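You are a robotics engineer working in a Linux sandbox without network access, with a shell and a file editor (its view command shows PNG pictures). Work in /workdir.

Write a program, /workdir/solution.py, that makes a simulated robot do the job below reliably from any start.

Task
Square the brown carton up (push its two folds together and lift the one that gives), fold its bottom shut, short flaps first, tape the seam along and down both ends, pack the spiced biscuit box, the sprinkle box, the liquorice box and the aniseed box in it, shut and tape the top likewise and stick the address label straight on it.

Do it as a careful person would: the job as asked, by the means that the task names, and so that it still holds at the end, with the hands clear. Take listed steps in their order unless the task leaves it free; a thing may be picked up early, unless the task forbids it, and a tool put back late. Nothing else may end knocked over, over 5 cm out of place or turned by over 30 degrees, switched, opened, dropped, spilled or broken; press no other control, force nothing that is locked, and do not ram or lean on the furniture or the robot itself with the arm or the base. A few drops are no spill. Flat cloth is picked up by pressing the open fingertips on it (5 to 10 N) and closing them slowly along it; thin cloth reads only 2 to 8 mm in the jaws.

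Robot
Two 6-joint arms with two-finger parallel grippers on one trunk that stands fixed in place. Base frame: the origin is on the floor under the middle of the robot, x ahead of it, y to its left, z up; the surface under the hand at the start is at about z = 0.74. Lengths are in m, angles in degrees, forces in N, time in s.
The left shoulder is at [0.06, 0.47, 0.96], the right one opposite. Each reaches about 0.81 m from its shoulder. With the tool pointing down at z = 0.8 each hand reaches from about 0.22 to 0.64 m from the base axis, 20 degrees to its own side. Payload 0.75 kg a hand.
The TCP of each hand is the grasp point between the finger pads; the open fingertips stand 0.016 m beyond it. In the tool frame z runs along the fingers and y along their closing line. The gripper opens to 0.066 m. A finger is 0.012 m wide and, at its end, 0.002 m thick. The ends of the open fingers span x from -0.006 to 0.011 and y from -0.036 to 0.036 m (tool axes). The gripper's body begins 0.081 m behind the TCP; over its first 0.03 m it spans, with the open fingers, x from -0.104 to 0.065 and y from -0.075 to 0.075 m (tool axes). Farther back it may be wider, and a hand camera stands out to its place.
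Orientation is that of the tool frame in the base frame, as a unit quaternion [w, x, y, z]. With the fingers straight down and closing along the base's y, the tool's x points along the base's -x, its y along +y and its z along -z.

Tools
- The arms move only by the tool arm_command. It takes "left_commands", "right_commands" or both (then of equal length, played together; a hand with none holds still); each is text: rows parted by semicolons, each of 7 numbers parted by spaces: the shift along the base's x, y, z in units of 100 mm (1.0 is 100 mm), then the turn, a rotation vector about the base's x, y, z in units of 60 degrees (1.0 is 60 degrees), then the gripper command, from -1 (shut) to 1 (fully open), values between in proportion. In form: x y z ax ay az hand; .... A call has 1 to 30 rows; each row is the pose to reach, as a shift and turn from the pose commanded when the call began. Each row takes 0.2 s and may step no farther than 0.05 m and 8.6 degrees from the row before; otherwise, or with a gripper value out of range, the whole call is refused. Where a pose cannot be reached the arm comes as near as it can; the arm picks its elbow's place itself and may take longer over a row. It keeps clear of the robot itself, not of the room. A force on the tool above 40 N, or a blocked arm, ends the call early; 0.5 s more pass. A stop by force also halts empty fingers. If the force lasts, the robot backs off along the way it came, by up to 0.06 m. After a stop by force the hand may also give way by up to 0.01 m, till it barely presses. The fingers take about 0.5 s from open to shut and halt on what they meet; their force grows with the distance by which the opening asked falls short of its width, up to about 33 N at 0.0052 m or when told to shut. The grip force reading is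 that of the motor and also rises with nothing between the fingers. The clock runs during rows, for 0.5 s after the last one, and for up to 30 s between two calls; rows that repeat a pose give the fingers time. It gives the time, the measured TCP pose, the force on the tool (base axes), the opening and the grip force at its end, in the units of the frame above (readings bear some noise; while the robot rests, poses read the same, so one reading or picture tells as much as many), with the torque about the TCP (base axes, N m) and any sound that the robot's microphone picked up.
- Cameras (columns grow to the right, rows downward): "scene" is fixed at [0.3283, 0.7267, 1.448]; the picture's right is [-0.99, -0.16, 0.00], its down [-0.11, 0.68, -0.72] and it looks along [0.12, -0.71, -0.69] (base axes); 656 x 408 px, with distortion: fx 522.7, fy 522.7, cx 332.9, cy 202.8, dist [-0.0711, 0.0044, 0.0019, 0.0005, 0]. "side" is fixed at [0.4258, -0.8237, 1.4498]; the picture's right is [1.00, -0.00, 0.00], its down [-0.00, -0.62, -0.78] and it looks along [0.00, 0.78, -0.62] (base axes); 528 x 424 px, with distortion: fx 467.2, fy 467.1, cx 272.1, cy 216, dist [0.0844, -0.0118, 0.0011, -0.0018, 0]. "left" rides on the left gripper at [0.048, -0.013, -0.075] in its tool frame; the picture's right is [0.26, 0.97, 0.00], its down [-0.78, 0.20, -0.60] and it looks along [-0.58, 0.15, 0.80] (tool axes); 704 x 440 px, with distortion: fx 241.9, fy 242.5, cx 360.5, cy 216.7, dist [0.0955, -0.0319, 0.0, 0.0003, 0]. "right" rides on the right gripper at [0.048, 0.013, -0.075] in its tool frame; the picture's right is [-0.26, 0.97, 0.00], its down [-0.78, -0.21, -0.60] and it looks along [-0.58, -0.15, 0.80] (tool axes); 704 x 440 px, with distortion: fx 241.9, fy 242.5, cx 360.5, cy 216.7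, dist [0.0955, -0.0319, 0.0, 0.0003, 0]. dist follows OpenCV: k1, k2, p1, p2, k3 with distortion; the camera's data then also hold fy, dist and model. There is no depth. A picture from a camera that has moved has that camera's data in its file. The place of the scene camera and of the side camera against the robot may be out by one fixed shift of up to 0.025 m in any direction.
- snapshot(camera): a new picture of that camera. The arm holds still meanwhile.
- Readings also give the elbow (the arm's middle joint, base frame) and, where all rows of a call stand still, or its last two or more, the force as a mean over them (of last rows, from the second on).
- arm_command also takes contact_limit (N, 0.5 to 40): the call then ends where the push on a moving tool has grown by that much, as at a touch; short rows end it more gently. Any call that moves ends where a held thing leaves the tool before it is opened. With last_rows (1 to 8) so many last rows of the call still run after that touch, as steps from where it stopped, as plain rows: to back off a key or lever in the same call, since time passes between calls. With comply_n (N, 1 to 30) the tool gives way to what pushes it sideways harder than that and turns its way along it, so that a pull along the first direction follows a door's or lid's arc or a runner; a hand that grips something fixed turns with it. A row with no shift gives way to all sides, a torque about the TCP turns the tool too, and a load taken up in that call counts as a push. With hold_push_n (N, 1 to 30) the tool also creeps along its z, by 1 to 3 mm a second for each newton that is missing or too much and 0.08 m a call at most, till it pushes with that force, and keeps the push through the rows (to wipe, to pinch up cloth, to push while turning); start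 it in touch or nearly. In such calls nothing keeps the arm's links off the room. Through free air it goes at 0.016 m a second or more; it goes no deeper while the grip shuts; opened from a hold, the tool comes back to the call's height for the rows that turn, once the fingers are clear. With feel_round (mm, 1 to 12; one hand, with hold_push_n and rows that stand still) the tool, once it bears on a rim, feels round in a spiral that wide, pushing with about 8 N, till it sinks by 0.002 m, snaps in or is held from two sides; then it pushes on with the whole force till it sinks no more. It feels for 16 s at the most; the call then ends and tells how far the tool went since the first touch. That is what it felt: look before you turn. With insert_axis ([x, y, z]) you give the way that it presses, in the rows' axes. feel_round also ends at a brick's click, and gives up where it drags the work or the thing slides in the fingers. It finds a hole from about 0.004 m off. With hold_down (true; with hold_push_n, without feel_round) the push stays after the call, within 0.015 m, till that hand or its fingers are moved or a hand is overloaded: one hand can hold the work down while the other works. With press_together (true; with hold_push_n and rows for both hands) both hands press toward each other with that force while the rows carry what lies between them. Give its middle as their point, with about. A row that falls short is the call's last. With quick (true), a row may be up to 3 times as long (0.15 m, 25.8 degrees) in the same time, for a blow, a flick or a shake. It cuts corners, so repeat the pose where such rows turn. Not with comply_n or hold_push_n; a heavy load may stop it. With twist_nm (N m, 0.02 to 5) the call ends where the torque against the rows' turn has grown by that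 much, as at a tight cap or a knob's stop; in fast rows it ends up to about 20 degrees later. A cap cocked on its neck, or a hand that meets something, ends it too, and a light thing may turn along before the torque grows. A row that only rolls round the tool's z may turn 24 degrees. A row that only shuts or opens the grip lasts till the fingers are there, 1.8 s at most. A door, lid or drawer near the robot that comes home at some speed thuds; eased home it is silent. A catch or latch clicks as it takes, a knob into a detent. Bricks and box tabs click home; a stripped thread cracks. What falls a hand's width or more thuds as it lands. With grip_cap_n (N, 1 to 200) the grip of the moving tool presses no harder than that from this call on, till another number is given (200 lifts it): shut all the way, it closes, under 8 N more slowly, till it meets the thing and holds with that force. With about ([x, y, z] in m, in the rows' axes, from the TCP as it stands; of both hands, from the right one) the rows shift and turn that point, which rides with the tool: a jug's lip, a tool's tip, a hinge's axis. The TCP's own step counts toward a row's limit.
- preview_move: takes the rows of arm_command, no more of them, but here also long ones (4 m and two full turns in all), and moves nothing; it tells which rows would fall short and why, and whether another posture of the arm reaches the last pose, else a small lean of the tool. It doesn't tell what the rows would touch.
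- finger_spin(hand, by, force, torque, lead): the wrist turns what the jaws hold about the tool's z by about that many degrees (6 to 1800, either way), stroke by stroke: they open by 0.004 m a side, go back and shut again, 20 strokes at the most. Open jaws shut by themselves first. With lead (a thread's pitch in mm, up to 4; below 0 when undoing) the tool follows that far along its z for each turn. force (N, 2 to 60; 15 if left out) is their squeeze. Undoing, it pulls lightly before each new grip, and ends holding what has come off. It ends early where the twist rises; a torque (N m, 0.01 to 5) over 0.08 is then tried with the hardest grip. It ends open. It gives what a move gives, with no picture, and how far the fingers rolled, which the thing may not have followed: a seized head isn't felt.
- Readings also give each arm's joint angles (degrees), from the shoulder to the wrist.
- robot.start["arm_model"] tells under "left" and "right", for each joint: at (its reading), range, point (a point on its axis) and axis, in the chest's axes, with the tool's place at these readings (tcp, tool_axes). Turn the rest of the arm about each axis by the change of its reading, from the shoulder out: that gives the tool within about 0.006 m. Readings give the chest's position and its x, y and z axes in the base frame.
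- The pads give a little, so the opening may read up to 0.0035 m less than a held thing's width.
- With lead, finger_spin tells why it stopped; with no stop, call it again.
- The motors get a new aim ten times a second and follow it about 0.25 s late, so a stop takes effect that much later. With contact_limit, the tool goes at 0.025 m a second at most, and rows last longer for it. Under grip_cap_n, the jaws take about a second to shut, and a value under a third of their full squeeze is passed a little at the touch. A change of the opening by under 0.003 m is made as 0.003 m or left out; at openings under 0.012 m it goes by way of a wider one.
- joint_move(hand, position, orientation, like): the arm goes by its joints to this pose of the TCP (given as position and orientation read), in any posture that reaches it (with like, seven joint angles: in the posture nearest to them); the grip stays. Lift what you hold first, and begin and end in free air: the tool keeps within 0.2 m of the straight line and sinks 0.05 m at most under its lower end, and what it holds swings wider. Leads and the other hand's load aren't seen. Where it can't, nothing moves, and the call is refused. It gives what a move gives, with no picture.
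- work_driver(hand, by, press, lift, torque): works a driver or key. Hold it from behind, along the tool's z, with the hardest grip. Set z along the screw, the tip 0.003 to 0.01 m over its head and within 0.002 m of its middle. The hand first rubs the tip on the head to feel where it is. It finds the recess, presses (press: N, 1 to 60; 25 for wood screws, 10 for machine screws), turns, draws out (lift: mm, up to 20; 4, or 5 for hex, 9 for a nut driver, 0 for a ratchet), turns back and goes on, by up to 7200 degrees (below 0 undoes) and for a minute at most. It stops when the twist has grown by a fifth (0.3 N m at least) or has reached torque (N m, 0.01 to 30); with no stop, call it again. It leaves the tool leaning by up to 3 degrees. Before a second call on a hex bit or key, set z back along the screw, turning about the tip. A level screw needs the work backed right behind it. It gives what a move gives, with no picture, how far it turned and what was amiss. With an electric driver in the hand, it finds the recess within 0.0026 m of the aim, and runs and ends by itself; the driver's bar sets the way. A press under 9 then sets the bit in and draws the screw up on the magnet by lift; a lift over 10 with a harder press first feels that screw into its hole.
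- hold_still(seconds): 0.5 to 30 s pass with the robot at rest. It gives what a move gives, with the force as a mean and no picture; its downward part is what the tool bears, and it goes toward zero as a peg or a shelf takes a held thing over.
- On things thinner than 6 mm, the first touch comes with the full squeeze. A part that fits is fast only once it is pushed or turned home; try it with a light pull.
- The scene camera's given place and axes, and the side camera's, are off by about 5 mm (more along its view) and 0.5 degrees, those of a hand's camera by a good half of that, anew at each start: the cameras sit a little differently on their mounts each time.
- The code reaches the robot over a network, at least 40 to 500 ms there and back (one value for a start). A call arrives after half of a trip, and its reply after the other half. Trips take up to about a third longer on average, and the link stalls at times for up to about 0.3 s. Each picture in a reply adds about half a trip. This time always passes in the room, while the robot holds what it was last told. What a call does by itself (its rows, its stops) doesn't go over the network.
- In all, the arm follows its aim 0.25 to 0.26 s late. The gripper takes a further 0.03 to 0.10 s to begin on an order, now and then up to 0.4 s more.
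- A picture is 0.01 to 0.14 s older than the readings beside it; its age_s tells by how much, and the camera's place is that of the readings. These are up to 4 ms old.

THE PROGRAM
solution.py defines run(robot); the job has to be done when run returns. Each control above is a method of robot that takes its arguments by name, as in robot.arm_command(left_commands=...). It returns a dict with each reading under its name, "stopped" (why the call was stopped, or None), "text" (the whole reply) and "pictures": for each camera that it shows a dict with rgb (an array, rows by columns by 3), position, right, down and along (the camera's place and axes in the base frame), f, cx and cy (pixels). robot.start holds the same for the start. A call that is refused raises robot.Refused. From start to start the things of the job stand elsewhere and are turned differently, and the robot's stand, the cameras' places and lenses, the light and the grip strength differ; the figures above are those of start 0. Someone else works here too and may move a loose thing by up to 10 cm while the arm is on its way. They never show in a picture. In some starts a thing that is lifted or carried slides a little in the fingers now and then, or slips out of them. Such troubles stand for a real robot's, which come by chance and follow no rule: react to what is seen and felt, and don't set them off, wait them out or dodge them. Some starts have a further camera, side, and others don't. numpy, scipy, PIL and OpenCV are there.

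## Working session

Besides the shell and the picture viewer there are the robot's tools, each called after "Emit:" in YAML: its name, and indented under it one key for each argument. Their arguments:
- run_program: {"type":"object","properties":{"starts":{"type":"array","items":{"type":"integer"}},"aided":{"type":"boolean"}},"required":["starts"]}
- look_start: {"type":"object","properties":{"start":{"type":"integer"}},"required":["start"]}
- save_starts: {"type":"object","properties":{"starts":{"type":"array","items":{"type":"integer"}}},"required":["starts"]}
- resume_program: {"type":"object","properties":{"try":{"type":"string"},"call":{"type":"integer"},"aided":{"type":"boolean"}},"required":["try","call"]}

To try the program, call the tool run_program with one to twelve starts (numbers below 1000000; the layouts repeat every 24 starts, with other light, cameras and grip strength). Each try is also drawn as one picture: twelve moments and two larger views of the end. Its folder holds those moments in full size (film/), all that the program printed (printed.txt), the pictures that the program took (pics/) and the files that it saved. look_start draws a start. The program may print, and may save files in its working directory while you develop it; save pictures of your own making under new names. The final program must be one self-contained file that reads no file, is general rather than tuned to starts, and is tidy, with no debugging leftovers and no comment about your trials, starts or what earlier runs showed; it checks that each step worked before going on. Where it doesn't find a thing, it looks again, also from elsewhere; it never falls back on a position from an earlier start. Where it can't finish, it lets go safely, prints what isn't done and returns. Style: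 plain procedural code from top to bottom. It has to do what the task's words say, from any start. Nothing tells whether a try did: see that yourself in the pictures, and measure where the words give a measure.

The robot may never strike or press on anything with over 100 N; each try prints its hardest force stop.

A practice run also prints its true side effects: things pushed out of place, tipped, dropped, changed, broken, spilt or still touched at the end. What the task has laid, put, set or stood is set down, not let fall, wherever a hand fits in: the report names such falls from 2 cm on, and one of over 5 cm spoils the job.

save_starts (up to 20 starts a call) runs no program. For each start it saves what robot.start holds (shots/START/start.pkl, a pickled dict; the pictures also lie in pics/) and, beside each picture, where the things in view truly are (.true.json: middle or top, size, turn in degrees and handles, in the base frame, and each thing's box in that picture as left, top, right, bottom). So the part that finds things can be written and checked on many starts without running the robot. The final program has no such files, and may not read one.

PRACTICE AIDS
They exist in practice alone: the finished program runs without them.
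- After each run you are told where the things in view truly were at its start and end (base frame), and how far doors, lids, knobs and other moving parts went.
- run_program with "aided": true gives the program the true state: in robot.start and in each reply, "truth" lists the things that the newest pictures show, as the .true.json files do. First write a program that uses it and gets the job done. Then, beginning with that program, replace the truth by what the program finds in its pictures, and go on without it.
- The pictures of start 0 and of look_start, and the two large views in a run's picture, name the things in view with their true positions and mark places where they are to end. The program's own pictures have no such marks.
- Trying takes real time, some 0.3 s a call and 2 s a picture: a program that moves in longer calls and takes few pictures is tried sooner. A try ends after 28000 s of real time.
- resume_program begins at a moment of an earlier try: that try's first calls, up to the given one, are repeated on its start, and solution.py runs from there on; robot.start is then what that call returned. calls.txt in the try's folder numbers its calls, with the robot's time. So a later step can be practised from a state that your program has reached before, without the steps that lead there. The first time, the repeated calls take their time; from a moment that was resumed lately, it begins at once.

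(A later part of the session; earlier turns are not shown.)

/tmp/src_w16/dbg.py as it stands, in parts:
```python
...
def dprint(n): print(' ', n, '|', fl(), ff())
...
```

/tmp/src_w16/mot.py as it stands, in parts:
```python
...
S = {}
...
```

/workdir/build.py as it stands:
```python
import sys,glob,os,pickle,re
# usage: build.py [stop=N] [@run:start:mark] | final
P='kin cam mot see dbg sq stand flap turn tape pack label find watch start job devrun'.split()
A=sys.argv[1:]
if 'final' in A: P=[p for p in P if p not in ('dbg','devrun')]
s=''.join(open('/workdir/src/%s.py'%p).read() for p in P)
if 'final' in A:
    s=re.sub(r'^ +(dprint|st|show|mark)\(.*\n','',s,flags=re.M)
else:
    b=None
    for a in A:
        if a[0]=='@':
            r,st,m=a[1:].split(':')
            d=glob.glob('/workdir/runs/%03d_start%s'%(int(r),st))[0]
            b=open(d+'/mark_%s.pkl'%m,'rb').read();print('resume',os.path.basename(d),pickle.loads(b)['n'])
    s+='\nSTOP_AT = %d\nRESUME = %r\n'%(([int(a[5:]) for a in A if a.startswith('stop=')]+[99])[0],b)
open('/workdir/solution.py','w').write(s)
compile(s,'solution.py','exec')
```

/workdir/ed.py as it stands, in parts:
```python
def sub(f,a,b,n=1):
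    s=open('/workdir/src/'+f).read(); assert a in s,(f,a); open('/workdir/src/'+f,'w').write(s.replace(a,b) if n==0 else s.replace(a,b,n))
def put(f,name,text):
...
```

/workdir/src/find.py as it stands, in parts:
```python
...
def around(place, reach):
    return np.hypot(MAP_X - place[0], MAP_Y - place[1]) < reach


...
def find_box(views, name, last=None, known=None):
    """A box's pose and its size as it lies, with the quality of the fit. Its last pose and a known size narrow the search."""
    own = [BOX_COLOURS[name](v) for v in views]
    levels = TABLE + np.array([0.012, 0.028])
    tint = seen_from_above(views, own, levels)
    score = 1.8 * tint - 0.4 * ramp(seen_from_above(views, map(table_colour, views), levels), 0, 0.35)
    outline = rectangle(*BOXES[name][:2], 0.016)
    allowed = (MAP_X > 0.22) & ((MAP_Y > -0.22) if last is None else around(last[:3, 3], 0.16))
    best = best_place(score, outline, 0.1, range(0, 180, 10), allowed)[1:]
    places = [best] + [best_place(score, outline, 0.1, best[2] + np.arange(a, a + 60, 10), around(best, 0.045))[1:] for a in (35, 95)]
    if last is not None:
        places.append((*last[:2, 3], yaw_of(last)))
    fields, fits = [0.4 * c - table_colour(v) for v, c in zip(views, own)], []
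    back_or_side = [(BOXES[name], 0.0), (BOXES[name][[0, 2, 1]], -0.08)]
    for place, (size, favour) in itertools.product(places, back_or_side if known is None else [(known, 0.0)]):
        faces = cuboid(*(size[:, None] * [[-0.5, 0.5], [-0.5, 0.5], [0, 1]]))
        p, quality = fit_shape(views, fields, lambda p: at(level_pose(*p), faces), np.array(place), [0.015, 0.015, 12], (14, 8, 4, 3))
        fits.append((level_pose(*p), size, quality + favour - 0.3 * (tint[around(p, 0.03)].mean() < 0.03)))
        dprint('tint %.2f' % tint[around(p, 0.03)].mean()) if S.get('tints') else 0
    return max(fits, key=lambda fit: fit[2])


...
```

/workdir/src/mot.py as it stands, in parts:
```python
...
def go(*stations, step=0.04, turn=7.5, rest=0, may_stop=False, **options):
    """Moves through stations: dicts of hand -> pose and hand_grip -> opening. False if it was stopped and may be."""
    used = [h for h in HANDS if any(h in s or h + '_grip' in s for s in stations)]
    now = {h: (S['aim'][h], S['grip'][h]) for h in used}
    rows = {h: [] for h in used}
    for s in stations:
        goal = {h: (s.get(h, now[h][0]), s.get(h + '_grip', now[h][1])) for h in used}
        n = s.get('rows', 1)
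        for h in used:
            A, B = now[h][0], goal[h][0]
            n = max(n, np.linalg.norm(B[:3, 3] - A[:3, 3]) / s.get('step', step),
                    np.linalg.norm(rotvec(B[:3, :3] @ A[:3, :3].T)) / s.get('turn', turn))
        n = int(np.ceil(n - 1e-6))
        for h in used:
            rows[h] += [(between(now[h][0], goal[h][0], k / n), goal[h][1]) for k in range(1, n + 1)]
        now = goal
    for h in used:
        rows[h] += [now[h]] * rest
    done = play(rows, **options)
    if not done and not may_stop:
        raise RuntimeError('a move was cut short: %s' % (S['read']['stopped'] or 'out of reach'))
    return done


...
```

```bash
cd /workdir && cat > /tmp/e.py <<'E'
import sys; sys.path.insert(0,'/workdir')
from ed import *
sub('find.py','''
        dprint('tint %.2f' % tint[around(p, 0.03)].mean()) if S.get('tints') else 0''','')
sub('find.py','''.mean() < 0.03)))''','''.mean() < 0.02)))''')
E
python3 /tmp/e.py; for s in 73 75 89; do echo "== $s"; awk '/== 6 /{f=1} /== 8 /{f=0} f && !/^[0-9]+ +\. / && !/bare|STOP/' runs/140_start$s/log.txt | sed 's/(the readings.*//; s/the commanded.*//; s/a move was cut short: //' | cut -c1-160; done; cat src/stand.py src/flap.py
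```

```text
== 73
134 == 6 stand the carton on end t=224
140   flap 3.4 | C[348 -129 749] y-91 t6 w75 L0 R-0 F0 B-14 F[-1  1  0][ 0  0 -3]
147   watch q0.84 tall [336 -104] y21 a-10 [ 2  0  2 -4] ERR -4 1 y0.8 | C[257 -120 876] y-70 t90 w80 L0 R-0 F0 B0 F[ 1  0 -3][6 0 2]
147 == 7 fold the bottom shut t=249
155   grasp 2.3 | C[256 -120 877] y-69 t90 w79 L0 R-0 F2 B0 F[-1  3 -1][0 0 1]
156 Trouble: stopped in row 11 (right hand): the force on the tool passed its limit at 48 N 
167   watch q0.89 tall [341 -92] y25 a-17 [ 2 -1  2 -1] ERR -4 1 y-0.3 | C[262 -104 876] y-65 t90 w73 L0 R1 F1 B-0 F[-4  3 -2][-5  1 -4]
176   grasp 2.3 | C[259 -105 876] y-65 t90 w73 L0 R1 F2 B-0 F[1 3 1][-1  0  2]
177   first | C[260 -105 876] y-65 t90 w77 L0 R48 F0 B-11 F[0 4 3][ 2 -6 10]
178   R90 | C[258 -106 876] y-64 t90 w87 L0 R73 F2 B-2 F[1 3 3][-4 -5  2]
179   Rmax | C[256 -109 876] y-68 t90 w87 L0 R133 F1 B-2 F[ 2 -5  0][-3 16  6]
181   Rrest | C[260 -109 876] y-65 t90 w87 L0 R73 F1 B-2 F[ 2 -4  0][4 5 0]
186   watch q0.87 tall [333 -76] y26 a-4 [ 5 -3  2 85] ERR -4 1 y0.6 | C[260 -109 876] y-65 t90 w87 L0 R73 F1 B-2 F[-1  0 -2][6 1 2]
195   grasp 2.6 | C[257 -110 876] y-65 t90 w87 L0 R73 F4 B-2 F[1 0 2][2 0 2]
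196   L | C[266 -113 876] y-68 t90 w87 L78 R73 F-3 B-2 F[-1  4 15][ 4 -3  0]
197   L | C[259 -112 877] y-66 t90 w88 L104 R73 F-3 B-2 F[ 2 -1  4][ 3  1 -2]
198   near | C[282 -99 876] y-63 t91 w88 L105 R74 F17 B-2 F[5 0 5][-8 -7 16]
202 Trouble: stopped in row 6 (left hand): the arm was blocked; 
213   watch q0.82 tall [334 -73] y47 a1 [ 7 -1  5 85] ERR -2 -1 y-0.1 | C[281 -136 876] y-43 t90 w90 L69 R73 F7 B-1 F[-6  2 -4][-6  1 -3]
221   caged left | C[283 -137 877] y-42 t90 w90 L69 R73 F7 B0 F[-4  6  0][-2 -3  1]
222   shoved | C[275 -128 876] y-72 t90 w90 L69 R73 F7 B1 F[-6  6  0][4 0 0]
228   watch q0.82 tall [352 -100] y19 a0 [ 7  0  8 79] ERR -3 1 y0.1 | C[275 -128 876] y-72 t90 w90 L69 R73 F7 B0 F[ 6 -4  2][-6  0 -3]
236   grasp 2.3 | C[275 -129 877] y-72 t90 w90 L69 R73 F7 B0 F[-3  6  0][0 0 2]
237 Trouble: stopped in row 11 (right hand): the arm was blocked; 
248   watch q0.84 tall [363 -85] y19 a0 [ 7  0 65 77] ERR -2 2 y0.1 | C[286 -114 876] y-72 t90 w90 L69 R73 F7 B0 F[-5  3 -2][-4  0 -3]
256   grasp 2.3 | C[285 -114 877] y-71 t90 w90 L69 R73 F7 B0 F[-2  4  1][-1 -1  2]
257   first | C[280 -116 877] y-73 t90 w90 L68 R73 F7 B0 F[-2  2  1][0 0 2]
258   R90 | C[281 -117 878] y-72 t90 w90 L68 R77 F7 B0 F[-2  2  0][-3 -5 -1]
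259   Rmax | C[280 -117 878] y-73 t90 w90 L68 R159 F7 B0 F[0 1 0][4 8 1]
261   Rrest | C[280 -118 876] y-73 t90 w90 L68 R86 F7 B0 F[ 3 -6  1][4 4 0]
266   watch q0.82 tall [358 -89] y18 a0 [ 8  0 66 82] ERR -1 3 y0.1 | C[280 -118 876] y-73 t90 w90 L68 R86 F7 B0 F[-6  2 -3][ 1  0 -2]
274   grasp 2.3 | C[280 -118 876] y-73 t90 w91 L68 R86 F8 B0 F[0 0 2][ 1 -1  3]
275   L | C[279 -119 879] y-72 t90 w88 L97 R86 F-2 B0 F[ 0 -1  4][ 3  2 -2]
276   near | C[279 -122 882] y-68 t92 w88 L105 R86 F43 B-0 F[2 0 3][-7 -4  2]
280   far 6 -3 17 | C[273 -131 879] y-62 t90 w88 L89 R89 F45 B76 F[3 0 8][-4 -3  0]
285   both | C[261 -125 876] y-65 t90 w88 L90 R90 F80 B90 F[2 0 9][1 2 6]
287   rest | C[250 -132 876] y-62 t90 w89 L88 R88 F47 B53 F[ 0 -1 -4][6 3 0]
292   watch q0.79 tall [322 -92] y28 a-2 [48 51 66 20] ERR -3 2 y-0.0 | C[250 -132 876] y-62 t90 w89 L88 R88 F47 B53 F[-1  0 -3][-3  0 -1]
== 75
353 == 6 stand the carton on end t=457
359   flap 3.5 | C[340 -107 749] y-90 t6 w78 L0 R0 F0 B-13 F[-2  0  0][ 1  0 -3]
366   watch q0.83 tall [345 -101] y18 a-9 [-1  0  0 -7] ERR -2 1 y-0.8 | C[256 -113 876] y-71 t90 w80 L0 R0 F-1 B-0 F[ 2 -1 -1][6 1 2]
366 == 7 fold the bottom shut t=481
375   grasp 2.3 | C[257 -113 876] y-72 t90 w80 L0 R0 F-0 B-0 F[0 2 1][-1  0  1]
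376   first | C[257 -113 876] y-72 t90 w86 L0 R61 F-1 B-3 F[-1  4  2][ 1 -4  4]
377   R90 | C[259 -112 876] y-71 t90 w90 L0 R77 F-1 B-3 F[-1  3  2][-3 -7  2]
378   Rmax | C[253 -116 877] y-75 t90 w90~ L0 R137 F-1 B-3 F[ 2 -3  0][-1 12  3]
380   Rrest | C[254 -114 876] y-72 t90 w87 L0 R75 F-1 B-3 F[ 2 -6  0][ 4  3 -1]
385   watch q0.83 tall [341 -93] y17 a-2 [-1 -1  1 85] ERR -1 1 y-0.8 | C[254 -114 876] y-72 t90 w87 L0 R75 F-1 B-3 F[-5  3 -3][3 1 0]
393   grasp 2.3 | C[254 -114 876] y-72 t90 w87 L0 R75 F-1 B-3 F[-1  0  2][2 2 1]
394   L | C[262 -114 878] y-76 t90 w87 L74 R75 F-2 B-3 F[ 1  0 12][ 1 -3 -4]
395   L | C[259 -113 878] y-74 t90 w88 L99 R75 F-2 B-3 F[2 0 5][ 2  0 -4]
396   near | C[281 -104 877] y-70 t91 w88 L100 R76 F20 B-3 F[6 1 4][-8 -7 12]
400 Trouble: stopped in row 6 (left hand): the arm was blocked; 
411   watch q0.85 tall [345 -74] y39 a-0 [11 -2 63  2] ERR -3 -1 y0.3 | C[276 -126 876] y-51 t90 w90 L76 R76 F10 B-1 F[-5  1 -2][-4  0 -3]
418   caged left | C[279 -126 877] y-51 t90 w90 L76 R76 F10 B2 F[-4  9  2][-4 -6  1]
419   shoved | C[269 -122 876] y-74 t90 w90 L76 R75 F9 B2 F[-5  7  0][4 0 0]
425   watch q0.83 tall [353 -99] y16 a1 [ 8  0 65  1] ERR -2 0 y0.4 | C[267 -123 876] y-74 t90 w90 L76 R75 F9 B0 F[ 6 -4  2][-2  0 -2]
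434   grasp 2.3 | C[267 -123 876] y-74 t90 w90 L75 R75 F9 B0 F[-1  5  1][0 0 2]
435 Trouble: stopped in row 11 (right hand): the force on the tool passed its limit at 40 N 
446   watch q0.84 tall [364 -93] y15 a1 [ 8  0 65  2] ERR -2 0 y0.0 | C[278 -114 876] y-75 t90 w90 L74 R75 F9 B0 F[-5  3 -2][-5  0 -3]
454   grasp 2.3 | C[279 -114 877] y-75 t90 w90 L74 R75 F9 B0 F[-2  4  0][1 0 1]
455 Trouble: stopped in row 11 (right hand): the force on the tool passed its limit at 40 N 
466   watch q0.87 tall [378 -82] y14 a1 [ 7  0 65  1] ERR -2 1 y0.1 | C[291 -103 876] y-76 t90 w90 L73 R75 F9 B0 F[-5  2 -3][-4  0 -2]
474   grasp 2.3 | C[292 -103 876] y-76 t90 w90 L73 R75 F8 B-0 F[-2  3  1][0 0 1]
475   first | C[285 -105 877] y-78 t90 w90 L71 R75 F8 B-0 F[-2  2  0][-2 -1 -1]
476   R90 | C[287 -105 876] y-77 t90 w90 L71 R76 F8 B-0 F[-1  2  2][-5 -4  0]
477   Rmax | C[286 -106 877] y-78 t90 w90 L71 R155 F8 B-0 F[-2 -1  0][3 7 1]
479   Rrest | C[286 -106 876] y-78 t90 w90 L71 R85 F8 B-0 F[ 3 -5  0][5 4 0]
484   watch q0.84 tall [374 -87] y12 a1 [ 7  0 64 84] ERR -2 2 y0.1 | C[286 -106 876] y-78 t90 w90 L71 R85 F8 B-0 F[-5  2 -1][ 1 -1 -2]
493   grasp 2.3 | C[286 -106 876] y-78 t90 w90 L70 R85 F8 B-0 F[-1  0  2][ 1 -1  4]
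494   L | C[284 -107 876] y-78 t90 w90 L96 R85 F-1 B-0 F[1 0 6][3 2 1]
495   near | C[286 -105 876] y-77 t90 w89 L97 R86 F47 B-0 F[ 1 -1  5][-5 -1  2]
499   far 3 0 13 | C[276 -116 876] y-69 t90 w89 L89 R89 F48 B80 F[1 2 9][-3 -2  2]
504   both | C[275 -112 876] y-69 t90 w88 L90 R90 F90 B90 F[ 1  4 12][-2  1  6]
506   rest | C[270 -124 876] y-63 t90 w89 L88 R88 F52 B53 F[-1  1 -2][6 2 0]
511   watch q0.90 tall [350 -88] y26 a-1 [52 55 82 85] ERR -3 1 y-0.3 | C[270 -124 876] y-63 t90 w89 L88 R88 F52 B53 F[ 5 -3  3][-2 -1 -2]
== 89
224 == 6 stand the carton on end t=347
230   flap 3.4 | C[355 -45 751] y-92 t6 w71 L-0 R0 F0 B-13 F[-2  2 -1][ 1 -1 -3]
237   watch q0.78 tall [362 -83] y17 a-15 [ 6  0  6 -5] ERR -5 4 y-0.0 | C[274 -91 876] y-73 t90 w75 L-0 R0 F0 B-0 F[ 1  1 -2][6 0 2]
237 == 7 fold the bottom shut t=372
246   grasp 2.6 | C[271 -87 877] y-73 t90 w74 L-1 R0 F4 B-0 F[0 1 2][ 0 -1  1]
247 Trouble: stopped in row 11 (right hand): the arm was blocked; 
258   watch q0.80 tall [377 -59] y19 a-21 [ 2  1  5 -4] ERR -5 1 y0.5 | C[289 -59 876] y-71 t90 w68 L-1 R1 F1 B-0 F[-6  2 -3][-5  0 -3]
265   caged left | C[289 -59 876] y-71 t90 w68 L-1 R1 F1 B-0 F[-6  4  0][-3 -3  0]
266   shoved | C[279 -84 876] y-70 t90 w67 L-1 R1 F1 B-0 F[-4  6  1][ 3  2 -2]
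272   watch q0.78 tall [368 -82] y21 a-22 [ 2  0  5 -4] ERR -5 2 y0.8 | C[279 -84 876] y-70 t90 w67 L-1 R1 F1 B-0 F[ 6 -4  3][-6  0 -2]
280   grasp 2.5 | C[273 -87 876] y-68 t90 w68 L-1 R1 F1 B-0 F[-2  4  1][0 0 2]
281   first | C[277 -85 876] y-68 t90 w80 L-1 R54 F-1 B-12 F[-2  8  2][ -2 -12   9]
282   R90 | C[277 -86 876] y-67 t90 w88 L-1 R82 F0 B-2 F[-1  3  1][-3 -7  3]
283   Rmax | C[267 -90 876] y-72 t90 w86 L-1 R145 F1 B-2 F[ 0 -2  0][ 2 10  2]
285   Rrest | C[271 -89 876] y-70 t90 w88 L-1 R90 F1 B-2 F[ 2 -5  0][4 4 0]
290   watch q0.75 tall [355 -56] y20 a-2 [ 2 -2  6 85] ERR -5 4 y0.4 | C[271 -89 876] y-70 t90 w88 L-1 R90 F1 B-2 F[-5  2 -2][4 2 0]
297   grasp 2.5 | C[271 -89 876] y-70 t90 w88 L-1 R90 F2 B-2 F[-1  0  2][ 2 -1  3]
298   L | C[278 -90 877] y-73 t90 w89 L91 R80 F-3 B-2 F[ 0 -1  8][4 1 1]
299   L | C[277 -90 877] y-73 t90 w89 L104 R80 F-3 B-2 F[0 0 5][5 1 1]
300   near | C[278 -87 876] y-72 t90 w88 L104 R85 F45 B-2 F[-1  0  6][-4 -4  4]
304   far -2 -2 9 | C[267 -98 876] y-63 t90 w89 L89 R90 F49 B86 F[0 1 7][-3 -4  0]
309   both | C[269 -98 876] y-62 t90 w88 L90 R90 F90 B90 F[-1  3 11][-1  1  6]
311   rest | C[267 -109 876] y-56 t90 w88 L89 R89 F53 B53 F[ 0  0 -4][ 5  2 -1]
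316   watch q0.84 tall [341 -58] y34 a-2 [54 54 78 87] ERR -5 2 y0.6 | C[267 -109 876] y-56 t90 w88 L89 R89 F53 B53 F[ 2 -1 -1][3 1 1]


# Standing the carton on end

def on_flap(T, bend):
    """The right hand on the upper long flap of the lying tube T, with that flap bent outward."""
    flap = T @ pose([-DEEP / 2, 0, SHORT / 2 + CARD / 2], ry(np.radians(bend)))
    return flap @ pose([0.016 - FLAP, 0, 0], frame(rz(np.radians(25))[:, 0], x=[0, -1, 0]))


def stand_up(T, E):
    """Takes the lying tube T by a flap and rolls it on to its top flaps at E."""
    low = shifted(on_flap(T, 25), -0.012 * UP)
    edge = np.array([RIM + FLAP, 0, -SHORT / 2 - CARD])
    start, end = at(T, edge), at(E, [-SHORT / 2 - CARD, 0, -RIM - FLAP])
    way = []
    for a in range(10, 91, 10):
        s = min(a / 60, 1)
        R = between(T, E, s)[:3, :3] @ ry(np.radians(a))
        tube = pose(start + s * (end - start) + 0.015 * np.sin(np.pi * s) * UP - R @ edge, R)
        way.append(on_flap(tube, np.interp(a, [0, 60, 90], [25, 20, 0])))
    travel({'right': backed(low, 0.05)}, 1.02, {'right': [low] + way}, right_grip=OPEN)
    check_carton()
    go({'right': shifted(low, -0.012 * UP), 'step': 0.012}, {'rows': 1}, {'right': low, 'right_grip': 0.03},
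       {'right': on_flap(T, 25), 'right_grip': SHUT, 'rows': 3}, rest=3)
    dprint('flap %.1f' % (opening('right') * 1000))
    check_grip('right', CARD)
    expect(E, 0, STRAIGHT, STRAIGHT)
    go(*[{'right': A} for A in way], step=0.02, turn=5, rest=1)
    release('right')


def stand_on_end():
    C, angle, _ = watch()
    if C[2, 3] == TALL:
        return True
    stand_up(C @ pose([0, -SHORT * np.cos(np.radians(angle)), SHORT * np.sin(np.radians(angle)) + CARD - SHORT / 2]), station('fold', TALL))
    return False


# Folding the flaps

RIM, FLAP, TOP = DEEP / 2, 0.0868, 0.0525
OUT = {h: np.array([0, -m, 0]) for h, m in MIRROR.items()}


def leaning(h, lean):
    """A hand leaning toward its own end of the carton, with its fingers closing across the carton."""
    a = np.radians(lean)
    return frame(-OUT[h] * np.sin(a) - UP * np.cos(a), x=OUT[h])


def on_short_flap(h, E, angle, across, r, lean, aside=0):
    """Shut fingertips on the outside of the short flap at a hand's own end of the carton E."""
    a, M = np.radians(angle), ry(np.radians(aside)) @ leaning(h, lean)
    p = [across, 0, RIM - CARD] + OUT[h] * (LONG / 2 - r * np.sin(a) + CARD * np.cos(a)) + UP * (r * np.cos(a) + CARD * np.sin(a))
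    return E @ pose(p - M @ [np.interp(angle + lean, [85, 95], [-0.003, 0.008]), 0, 0.016], M)


def holding_near_flap(h, E, angle=0):
    hinge = E @ pose([-SHORT / 2 - CARD / 2, 0, RIM], ry(np.radians(angle)))
    return hinge @ pose(0.08 * OUT[h] + (FLAP - 0.014) * UP, leaning(h, 40))


def on_long_flap(h, E, angle, side):
    """Shut fingertips on the outside of the near (side: -1) or far (1) long flap of the carton E."""
    a, M = np.radians(angle), leaning(h, 40)
    p = 0.06 * OUT[h] + [side * (SHORT / 2 - 0.07 * np.sin(a) + CARD * np.cos(a)), 0, RIM + 0.07 * np.cos(a) + CARD * np.sin(a)]
    return E @ pose(p - M @ [0.008, 0, 0.016], M)


def overbend_right_flap(E, angle):
    """While the left hand holds the near flap, the right one bends its short flap so far in that it stays down."""
    hold, high = holding_near_flap('left', E, angle), E[2, 3] + RIM + FLAP + 0.04
    deep = [on_short_flap('right', E, a, 0, np.interp(a, [90, 150], [0.068, 0.06]), np.interp(a, [60, 175], [25, -12]))
            for a in range(-25, 166, 10)]
    if E[2, 3] == TALL:
        # The open tube folds flat under a push anywhere but beside the held wall.
        first = [on_short_flap('right', E, a, -0.075, 0.068, 25, 20) for a in (*range(-25, 66, 10), 45, 25, 10)]
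    else:
        # Long flaps that lean inward would catch the short ones.
        first = [on_long_flap('right', E, a, 1) for a in (55, 0, -22, 0)]
        first[0] = shifted(first[0], 0.06 * UP)
    travel({'left': backed(hold, 0.05), 'right': first[0]}, high, {'left': [hold], 'right': first + deep}, right_grip=SHUT)
    check_carton()
    grasp('left', hold, CARD)
    if E[2, 3] == TALL:
        go(*[{'right': T} for T in first[:-3]], step=0.012)
        dprint('first')
        go(*[{'right': T} for T in first[-3:] + deep[4:-8]], step=0.012)
    else:
        go({'left': holding_near_flap('left', E, -10), 'right': shifted(first[0], -0.03 * UP)},
           *[{'right': T} for T in first[1:]], step=0.012)
        dprint('splayed')
        travel({'right': deep[0]}, high, {'right': deep})
        go(*[{'right': T} for T in deep[:-8]], step=0.012)
    dprint('R90')
    go(*[{'right': T} for T in deep[-8:]], {'right': shifted(deep[-1], E[:3, :3] @ OUT['right'] * 0.012)},
       step=0.012, rest=2, contact_limit=28)
    dprint('Rmax')
    go(*[{'right': T} for T in deep[:-12:-1]], {'left': hold}, step=0.015)
    release('left')
    dprint('Rrest')


def fold_far_flap(E, high):
    """The left fingertips lay the far flap down while the right hand holds the near one. Gives their way."""
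    angles = range(-45, 96, 10)
    arc = [on_long_flap('left', E, a, 1) for a in angles]
    travel({'left': arc[0]}, high, {'left': arc})
    far = []
    for lead in (0.02, 0.032, 0.04):
        back = far[:3:-1]
        # The aim runs ahead since the arms give sideways. Drawing the wall along keeps its flap off the edge of a short one.
        far = [shifted(T, np.interp(a, [-5, 25, 65, 95], [0, -lead, -lead, 0.012 - lead]) * E[:3, 0]
                       + np.interp(a, [-5, 35, 75], [-0.005, 0.01, 0]) * E[:3, 1]) for T, a in zip(arc, angles)]
        go(*[{'left': T} for T in back + far[3:10]], step=0.01)
        go(*[{'left': T} for T in far[10:]], step=0.01, rest=1)
        dprint('far %s' % mm(at(inv(E), tool('left')[:3, 3]) - at(inv(E), arc[-1][:3, 3])))
        if np.linalg.norm((tool('left') - arc[-1])[:3, 3]) < 0.025:
            break
    return far


def fold_the_rest(E, angle):
    """The left hand holds its short flap down until the near long flap lies over it; then the far flap follows."""
    high = E[2, 3] + RIM + FLAP + 0.04
    aside = angle if angle > 15 else -3 if E[2, 3] == TALL else -10
    near = [holding_near_flap('right', E, a) for a in np.linspace(aside, 50, 6)]
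    hold = holding_near_flap('right', E, angle)
    short = [on_short_flap('left', E, a, 0.03, np.interp(a, [30, 90], [0.065, 0.05]), np.interp(a, [0, 80], [30, 45]))
             for a in range(-25, 106, 10)]
    travel({'left': short[0], 'right': backed(hold, 0.05)}, high, {'left': short, 'right': near}, left_grip=SHUT)
    check_carton()
    grasp('right', hold, CARD)
    expect(E, 0, [50, 50, 85, 85], STRAIGHT if E[2, 3] == TALL else FOLDED)
    go({'right': near[0], 'turn': 4}, *[{'left': T} for T in short], step=0.01, rest=1)
    dprint('L')
    for _ in range(4):
        if tool('left')[2, 3] > short[-2][2, 3] and force('left')[2] < 22:
            go(steer({'left': short[-1]}, limit=0.006), rest=1)
            dprint('L')
    go(*[{'right': T} for T in near], turn=4, rest=1)
    dprint('near')
    go({'left': backed(short[-1], 0.07)})
    far = fold_far_flap(E, high)
    go({'right': holding_near_flap('right', E, 20)}, turn=5)
    release('right', gap=0.03)
    last = [on_long_flap('right', E, a, -1) for a in range(5, 96, 10)]
    travel({'right': last[0]}, high, {'right': last}, right_grip=SHUT)
    go(*[{'right': T} for T in last], step=0.01, rest=2)
    go({'left': shifted(far[-1], -0.01 * UP)}, rest=1)
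    dprint('both')
    # Card that is held down for a while springs back less.
    call('hold_still', seconds=10)
    go(*[{'left': far[k - 1], 'right': last[k - 1]} for k in range(-1, -7, -1)], step=0.015)
    dprint('rest')


def fold_flaps():
    """Folds the upper flaps, the short ones first, until the long ones stay half shut over them."""
    E, shear, flaps = watch()
    if min(flaps[:2]) > 32 and sum(flaps[:2]) > 80:
        return True
    if not bring_to('fold' if E[2, 3] == TALL else 'pack', 0.045):
        return False
    if max(flaps[:2]) < 12:
        E = E @ pose([0, -SHORT / 2 * np.sin(np.radians(shear)), 0])
        overbend_right_flap(E, max(flaps[0], -20))
        expect(E, 0, [flaps[0], flaps[1], flaps[2], 85], STRAIGHT if E[2, 3] == TALL else FOLDED)
        E, _, flaps = watch()
    fold_the_rest(E, np.clip(flaps[0], -20, 50))
    return False
```

```bash
cd /workdir && python3 build.py @140:79:9
```

```text
resume 140_start79 364
```

Emit:
resume_program:
  try: "140_start79"
  call: 364
  aided: true

```text
start 79: the program ran to its end; ended at 1319 s after 409 calls; force stops 0; side effects: none; picture: runs/141_start79/film.png
truly, at the start (base frame, m): brown carton middle [0.496, -0.112, 0.742], turned -95.0 degrees; spiced biscuit box middle [0.43, 0.343, 0.76], turned -55.0 degrees; brown carton inside top [0.452, -0.108, 0.828], turned -95.0 degrees; sprinkle box middle [0.399, 0.182, 0.76], turned -74.0 degrees; liquorice box middle [0.64, 0.105, 0.755], turned -92.0 degrees; aniseed box middle [0.625, 0.239, 0.756], turned 71.0 degrees; address label middle [0.771, -0.378, 0.815], turned -94.0 degrees; brown carton front bottom flap middle [0.403, -0.104, 0.742], turned to 0.0 degrees (shut 90.0, open 0.0);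 brown carton left bottom flap middle [0.409, -0.069, 0.749], turned to 0.0 degrees (shut 90.0, open 0.0); brown carton back bottom flap middle [0.388, -0.273, 0.752], turned to 0.0 degrees (shut 90.0, open 0.0); brown carton left wall middle [0.499, -0.077, 0.749], turned to 2.0 degrees (shut 90.0, open 0.0); brown carton back wall middle [0.482, -0.281, 0.752], turned to 178.0 degrees (shut 90.0, open 0.0); brown carton left top flap middle [0.589, -0.084, 0.749], turned to 0.0 degrees (shut 90.0, open 0.0); brown carton front top flap middle [0.59, -0.12, 0.742], turned to 0.0 degrees (shut 90.0, open 0.0); brown carton back top flap middle [0.575, -0.289, 0.752], turned to 0.0 degrees (shut 90.0, open 0.0)
truly, at the end (base frame, m): brown carton middle [0.524, -0.022, 0.792], turned -67.0 degrees; address label middle [0.402, -0.072, 0.845], turned 24.0 degrees; brown carton right top flap middle [0.475, -0.13, 0.839], turned to 90.8 degrees (shut 90.0, open 0.0); brown carton back top flap middle [0.405, -0.075, 0.843], turned to 90.2 degrees (shut 90.0, open 0.0); brown carton right wall middle [0.492, -0.169, 0.792], turned to 89.0 degrees (shut 90.0, open 0.0); brown carton back wall middle [0.365, -0.092, 0.792], turned to 91.0 degrees (shut 90.0, open 0.0); brown carton left wall middle [0.397, 0.055, 0.792], turned to 89.0 degrees (shut 90.0, open 0.0); brown carton left top flap middle [0.414, 0.016, 0.839], turned to 89.9 degrees (shut 90.0, open 0.0); brown carton front top flap middle [0.484, -0.039, 0.843], turned to 90.2 degrees (shut 90.0, open 0.0); blue tape gun middle [0.555, -0.517, 0.769], turned -12.0 degrees
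truly, parts that move: brown carton front bottom flap turns from 90 (shut) to 0 (open) degrees: 0 at the start, -3.2 to 90.3 on the way, 90 at the end; brown carton left bottom flap turns from 90 (shut) to 0 (open) degrees: 0 at the start, -0.1 to 99.6 on the way, 89.7 at the end; brown carton back bottom flap turns from 90 (shut) to 0 (open) degrees: 0 at the start, -13.2 to 90.3 on the way, 90 at the end; brown carton left wall turns from 90 (shut) to 0 (open) degrees: 2 at the start, 2 to 134.8 on the way, 89 at the end; brown carton back wall turns from 90 (shut) to 0 (open) degrees: 178 at the start, 45.2 to 178 on the way, 91 at the end; brown carton left top flap turns from 90 (shut) to 0 (open) degrees: 0 at the start, 0 to 102.3 on the way, 89.9 at the end; brown carton front top flap turns from 90 (shut) to 0 (open) degrees: 0 at the start, -4.9 to 90.3 on the way, 90.2 at the end; brown carton back top flap turns from 90 (shut) to 0 (open) degrees: 0 at the start, -8.8 to 90.3 on the way, 90.2 at the end
all done
```

```bash
cd /workdir && grep -i "trouble\|caged" runs/141_start79/log.txt | cut -c1-100; rm -rf /tmp/src_w18 && cp -r src /tmp/src_w18 && python3 build.py final && wc -l solution.py && python3 -m py_compile solution.py && grep -n "dprint\|traceback\|pickle\|open(" solution.py | head
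```

```text
375   caged left 0.7 | C[388 -165 876] y-42 t90 w89 L90 R90 F90 B90 F[-6  7  0][-5 -3  0]
388   caged None 1.0 | C[372 -70 876] y-74 t90 w89 L90 R90 F90 B90 F[-9 21  7][  8 -14   1]
586   caged left 1.0 | C[514 48 792] y-85 t90 w89 L88 R91 F52 B52 F[10 -3 -3][-6 -7  3]
719   caged left 1.0 | C[506 -35 792] y-44 t90 w89 L90 R91 F90 B90 F[-4  6  0][-6 -4  2]
2251 solution.py
```

Emit:
run_program:
  starts: [1008,1009,1010,1011,1012,1013,1014,1015,1016,1017,1018,1019]
  aided: false

```text
start 1008: the program ran to its end; ended at 1208 s after 706 calls; force stops 7, the hardest at 66 N; side effects: none; picture: runs/142_start1008/film.png
truly, at the start (base frame, m): brown carton middle [0.339, -0.108, 0.742], turned -88.0 degrees; spiced biscuit box middle [0.395, 0.128, 0.76], turned 179.0 degrees; brown carton inside top [0.294, -0.109, 0.828], turned -88.0 degrees; sprinkle box middle [0.26, 0.277, 0.76], turned -170.0 degrees; liquorice box middle [0.46, 0.296, 0.755], turned -80.0 degrees; aniseed box middle [0.536, 0.037, 0.756], turned 128.0 degrees; address label middle [0.635, -0.374, 0.815], turned -123.0 degrees; brown carton back wall middle [0.343, -0.278, 0.752], turned to 178.0 degrees (shut 90.0, open 0.0); brown carton back top flap middle [0.437, -0.276, 0.752], turned to 0.0 degrees (shut 90.0, open 0.0); brown carton front top flap middle [0.432, -0.106, 0.742], turned to 0.0 degrees (shut 90.0, open 0.0); brown carton left wall middle [0.338, -0.073, 0.749], turned to 2.0 degrees (shut 90.0, open 0.0); brown carton left top flap middle [0.428, -0.071, 0.749], turned to 0.0 degrees (shut 90.0, open 0.0); brown carton back bottom flap middle [0.249, -0.28, 0.752], turned to 0.0 degrees (shut 90.0, open 0.0); brown carton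 front bottom flap middle [0.245, -0.111, 0.742], turned to 0.0 degrees (shut 90.0, open 0.0); brown carton left bottom flap middle [0.248, -0.075, 0.749], turned to 0.0 degrees (shut 90.0, open 0.0); label feeder middle [0.657, -0.388, 0.777], turned -123.0 degrees
truly, at the end (base frame, m): brown carton middle [0.453, 0.04, 0.792], turned -91.0 degrees; spiced biscuit box middle [0.398, 0.075, 0.767], turned -88.0 degrees; sprinkle box middle [0.324, 0.223, 0.76], turned 172.0 degrees; liquorice box middle [0.46, 0.296, 0.755], turned -80.0 degrees; aniseed box middle [0.56, 0.326, 0.756], turned 103.0 degrees; address label middle [0.635, -0.374, 0.815], turned -123.0 degrees; brown carton left top flap middle [0.368, 0.163, 0.882], turned to -0.5 degrees (shut 90.0, open 0.0); brown carton right top flap middle [0.364, -0.08, 0.882], turned to 1.1 degrees (shut 90.0, open 0.0); brown carton left wall middle [0.368, 0.163, 0.792], turned to 89.2 degrees (shut 90.0, open 0.0); brown carton back top flap middle [0.278, 0.041, 0.886], turned to -1.4 degrees (shut 90.0, open 0.0); brown carton front top flap middle [0.452, 0.04, 0.886], turned to 1.1 degrees (shut 90.0, open 0.0); brown carton right wall middle [0.364, -0.081, 0.792], turned to 89.2 degrees (shut 90.0, open 0.0); brown carton back wall middle [0.279, 0.041, 0.792], turned to 90.8 degrees (shut 90.0, open 0.0); brown carton right bottom flap middle [0.364, -0.038, 0.745], turned to 89.7 degrees (shut 90.0, open 0.0); blue tape gun middle [0.421, -0.549, 0.769], turned -34.0 degrees
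truly, parts that move: brown carton back wall turns from 90 (shut) to 0 (open) degrees: 178 at the start, 45 to 178 on the way, 90.8 at the end; brown carton back top flap turns from 90 (shut) to 0 (open) degrees: 0 at the start, -6.3 to 4.4 on the way, -1.4 at the end; brown carton front top flap turns from 90 (shut) to 0 (open) degrees: 0 at the start, -0.6 to 1.8 on the way, 1.1 at the end; brown carton left wall turns from 90 (shut) to 0 (open) degrees: 2 at the start, 2 to 135 on the way, 89.2 at the end; brown carton left top flap turns from 90 (shut) to 0 (open) degrees: 0 at the start, -11.3 to 2 on the way, -0.5 at the end; brown carton back bottom flap turns from 90 (shut) to 0 (open) degrees: 0 at the start, -15.2 to 90.3 on the way, 90 at the end; brown carton front bottom flap turns from 90 (shut) to 0 (open) degrees: 0 at the start, -2.7 to 90.3 on the way, 90 at the end; brown carton left bottom flap turns from 90 (shut) to 0 (open) degrees: 0 at the start, 0 to 97.5 on the way, 89.7 at the end
Trouble: the left hand does not hold what it should
Trouble: the sprinkle box is not where it was
Trouble: a move was cut short: stopped in row 23 (left hand): the force on the tool passed its limit at 48 N (the readings are from after the stop); the commanded pose is now the measured one
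Trouble: a move was cut short: stopped in row 23 (left hand): the force on the tool passed its limit at 49 N (the readings are from after the stop); the commanded pose is now the measured one
Trouble: a move was cut short: stopped in row 23 (left hand): the force on the tool passed its limit at 52 N (the readings are from after the stop); the commanded pose is now the measured one
Trouble: a move was cut short: stopped in row 23 (left hand): the force on the tool passed its limit at 49 N (the readings are from after the stop); the commanded pose is now the measured one
Trouble: a move was cut short: stopped in row 23 (left hand): the force on the tool passed its limit at 44 N (the readings are from after the stop); the commanded pose is now the measured one
Trouble: a move was cut short: stopped in row 22 (left hand): the force on the tool passed its limit at 66 N (the readings are from after the stop); the commanded pose is now the measured one
Trouble: a move was cut short: stopped in row 23 (left hand): the force on the tool passed its limit at 52 N (the readings are from after the stop); the commanded pose is now the measured one
Not done: pack the sprinkle box
Not done: pack the liquorice box
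Not done: pack the aniseed box
Not done: fold the top shut
Not done: tape the top
Not done: put the tape gun back
Not done: stick the label on

start 1009: the program ran to its end; ended at 1347 s after 719 calls; force stops 0; side effects: none; picture: runs/142_start1009/film.png
truly, at the start (base frame, m): brown carton middle [0.443, -0.025, 0.742], turned -90.0 degrees; spiced biscuit box middle [0.308, 0.314, 0.76], turned -50.0 degrees; brown carton inside top [0.398, -0.026, 0.828], turned -90.0 degrees; sprinkle box middle [0.504, 0.273, 0.76], turned -170.0 degrees; liquorice box middle [0.554, 0.166, 0.755], turned -30.0 degrees; aniseed box middle [0.28, 0.123, 0.756], turned 32.0 degrees; address label middle [0.705, -0.366, 0.815], turned -78.0 degrees; brown carton back bottom flap middle [0.35, -0.196, 0.752], turned to 0.0 degrees (shut 90.0, open 0.0); brown carton back wall middle [0.444, -0.195, 0.752], turned to 178.0 degrees (shut 90.0, open 0.0); brown carton front bottom flap middle [0.349, -0.026, 0.742], turned to 0.0 degrees (shut 90.0, open 0.0); brown carton left bottom flap middle [0.353, 0.009, 0.749], turned to 0.0 degrees (shut 90.0, open 0.0); brown carton left wall middle [0.442, 0.01, 0.749], turned to 2.0 degrees (shut 90.0, open 0.0); brown carton back top flap middle [0.538, -0.195, 0.752], turned to 0.0 degrees (shut 90.0, open 0.0); blue tape gun middle [0.412, -0.384, 0.769], turned 1.0 degrees; brown carton left top flap middle [0.532, 0.01, 0.749], turned to 0.0 degrees (shut 90.0, open 0.0); brown carton front top flap middle [0.537, -0.025, 0.742], turned to 0.0 degrees (shut 90.0, open 0.0)
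truly, at the end (base frame, m): brown carton middle [0.466, -0.03, 0.792], turned -68.0 degrees; address label middle [0.341, -0.08, 0.845], turned 22.0 degrees; brown carton right top flap middle [0.415, -0.137, 0.836], turned to 94.0 degrees (shut 90.0, open 0.0); brown carton right wall middle [0.431, -0.177, 0.792], turned to 88.9 degrees (shut 90.0, open 0.0); brown carton back top flap middle [0.346, -0.081, 0.843], turned to 90.2 degrees (shut 90.0, open 0.0); blue tape gun middle [0.412, -0.386, 0.769], turned 0.0 degrees; brown carton back wall middle [0.306, -0.097, 0.792], turned to 91.1 degrees (shut 90.0, open 0.0); brown carton front top flap middle [0.426, -0.046, 0.843], turned to 90.2 degrees (shut 90.0, open 0.0); brown carton left wall middle [0.341, 0.05, 0.792], turned to 88.9 degrees (shut 90.0, open 0.0); brown carton left top flap middle [0.358, 0.01, 0.839], turned to 89.9 degrees (shut 90.0, open 0.0)
truly, parts that move: brown carton back bottom flap turns from 90 (shut) to 0 (open) degrees: 0 at the start, -13.7 to 90.3 on the way, 90 at the end; brown carton back wall turns from 90 (shut) to 0 (open) degrees: 178 at the start, 45 to 178 on the way, 91.1 at the end; brown carton front bottom flap turns from 90 (shut) to 0 (open) degrees: 0 at the start, -3.4 to 90.3 on the way, 90 at the end; brown carton left bottom flap turns from 90 (shut) to 0 (open) degrees: 0 at the start, 0 to 98.4 on the way, 89.7 at the end; brown carton left wall turns from 90 (shut) to 0 (open) degrees: 2 at the start, 2 to 135 on the way, 88.9 at the end; brown carton back top flap turns from 90 (shut) to 0 (open) degrees: 0 at the start, -9 to 90.3 on the way, 90.2 at the end; brown carton left top flap turns from 90 (shut) to 0 (open) degrees: 0 at the start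, 0 to 100.5 on the way, 89.9 at the end; brown carton front top flap turns from 90 (shut) to 0 (open) degrees: 0 at the start, -3.8 to 90.3 on the way, 90.2 at the end

start 1010: the program ran to its end; ended at 1686 s after 845 calls; force stops 1, the hardest at 40 N; side effects: none; picture: runs/142_start1010/film.png
truly, at the start (base frame, m): brown carton middle [0.4, -0.065, 0.742], turned -90.0 degrees; spiced biscuit box middle [0.401, 0.118, 0.76], turned 16.0 degrees; brown carton inside top [0.355, -0.065, 0.828], turned -90.0 degrees; sprinkle box middle [0.431, 0.268, 0.76], turned 179.0 degrees; liquorice box middle [0.598, -0.08, 0.755], turned -176.0 degrees; aniseed box middle [0.613, 0.228, 0.756], turned -121.0 degrees; address label middle [0.615, -0.42, 0.815], turned -90.0 degrees; brown carton back bottom flap middle [0.306, -0.235, 0.752], turned to 0.0 degrees (shut 90.0, open 0.0); brown carton front bottom flap middle [0.306, -0.065, 0.742], turned to 0.0 degrees (shut 90.0, open 0.0); brown carton back wall middle [0.4, -0.235, 0.752], turned to 178.0 degrees (shut 90.0, open 0.0); brown carton left bottom flap middle [0.31, -0.03, 0.749], turned to 0.0 degrees (shut 90.0, open 0.0); brown carton left wall middle [0.4, -0.03, 0.749], turned to 2.0 degrees (shut 90.0, open 0.0); brown carton back top flap middle [0.494, -0.235, 0.752], turned to 0.0 degrees (shut 90.0, open 0.0); brown carton left top flap middle [0.49, -0.03, 0.749], turned to 0.0 degrees (shut 90.0, open 0.0); brown carton front top flap middle [0.494, -0.065, 0.742], turned to 0.0 degrees (shut 90.0, open 0.0); blue tape gun middle [0.409, -0.493, 0.769], turned -10.0 degrees
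truly, at the end (base frame, m): brown carton middle [0.456, -0.026, 0.792], turned -69.0 degrees; address label middle [0.335, -0.069, 0.845], turned 22.0 degrees; brown carton right top flap middle [0.404, -0.133, 0.837], turned to 93.2 degrees (shut 90.0, open 0.0); brown carton right wall middle [0.42, -0.173, 0.792], turned to 88.8 degrees (shut 90.0, open 0.0); brown carton back top flap middle [0.336, -0.077, 0.843], turned to 90.2 degrees (shut 90.0, open 0.0); brown carton back wall middle [0.296, -0.092, 0.792], turned to 91.2 degrees (shut 90.0, open 0.0); brown carton front top flap middle [0.416, -0.042, 0.843], turned to 90.2 degrees (shut 90.0, open 0.0); brown carton left wall middle [0.331, 0.054, 0.792], turned to 88.8 degrees (shut 90.0, open 0.0); brown carton left top flap middle [0.348, 0.014, 0.839], turned to 89.9 degrees (shut 90.0, open 0.0); blue tape gun middle [0.408, -0.491, 0.769], turned -11.0 degrees; label feeder middle [0.642, -0.42, 0.777], turned -90.0 degrees
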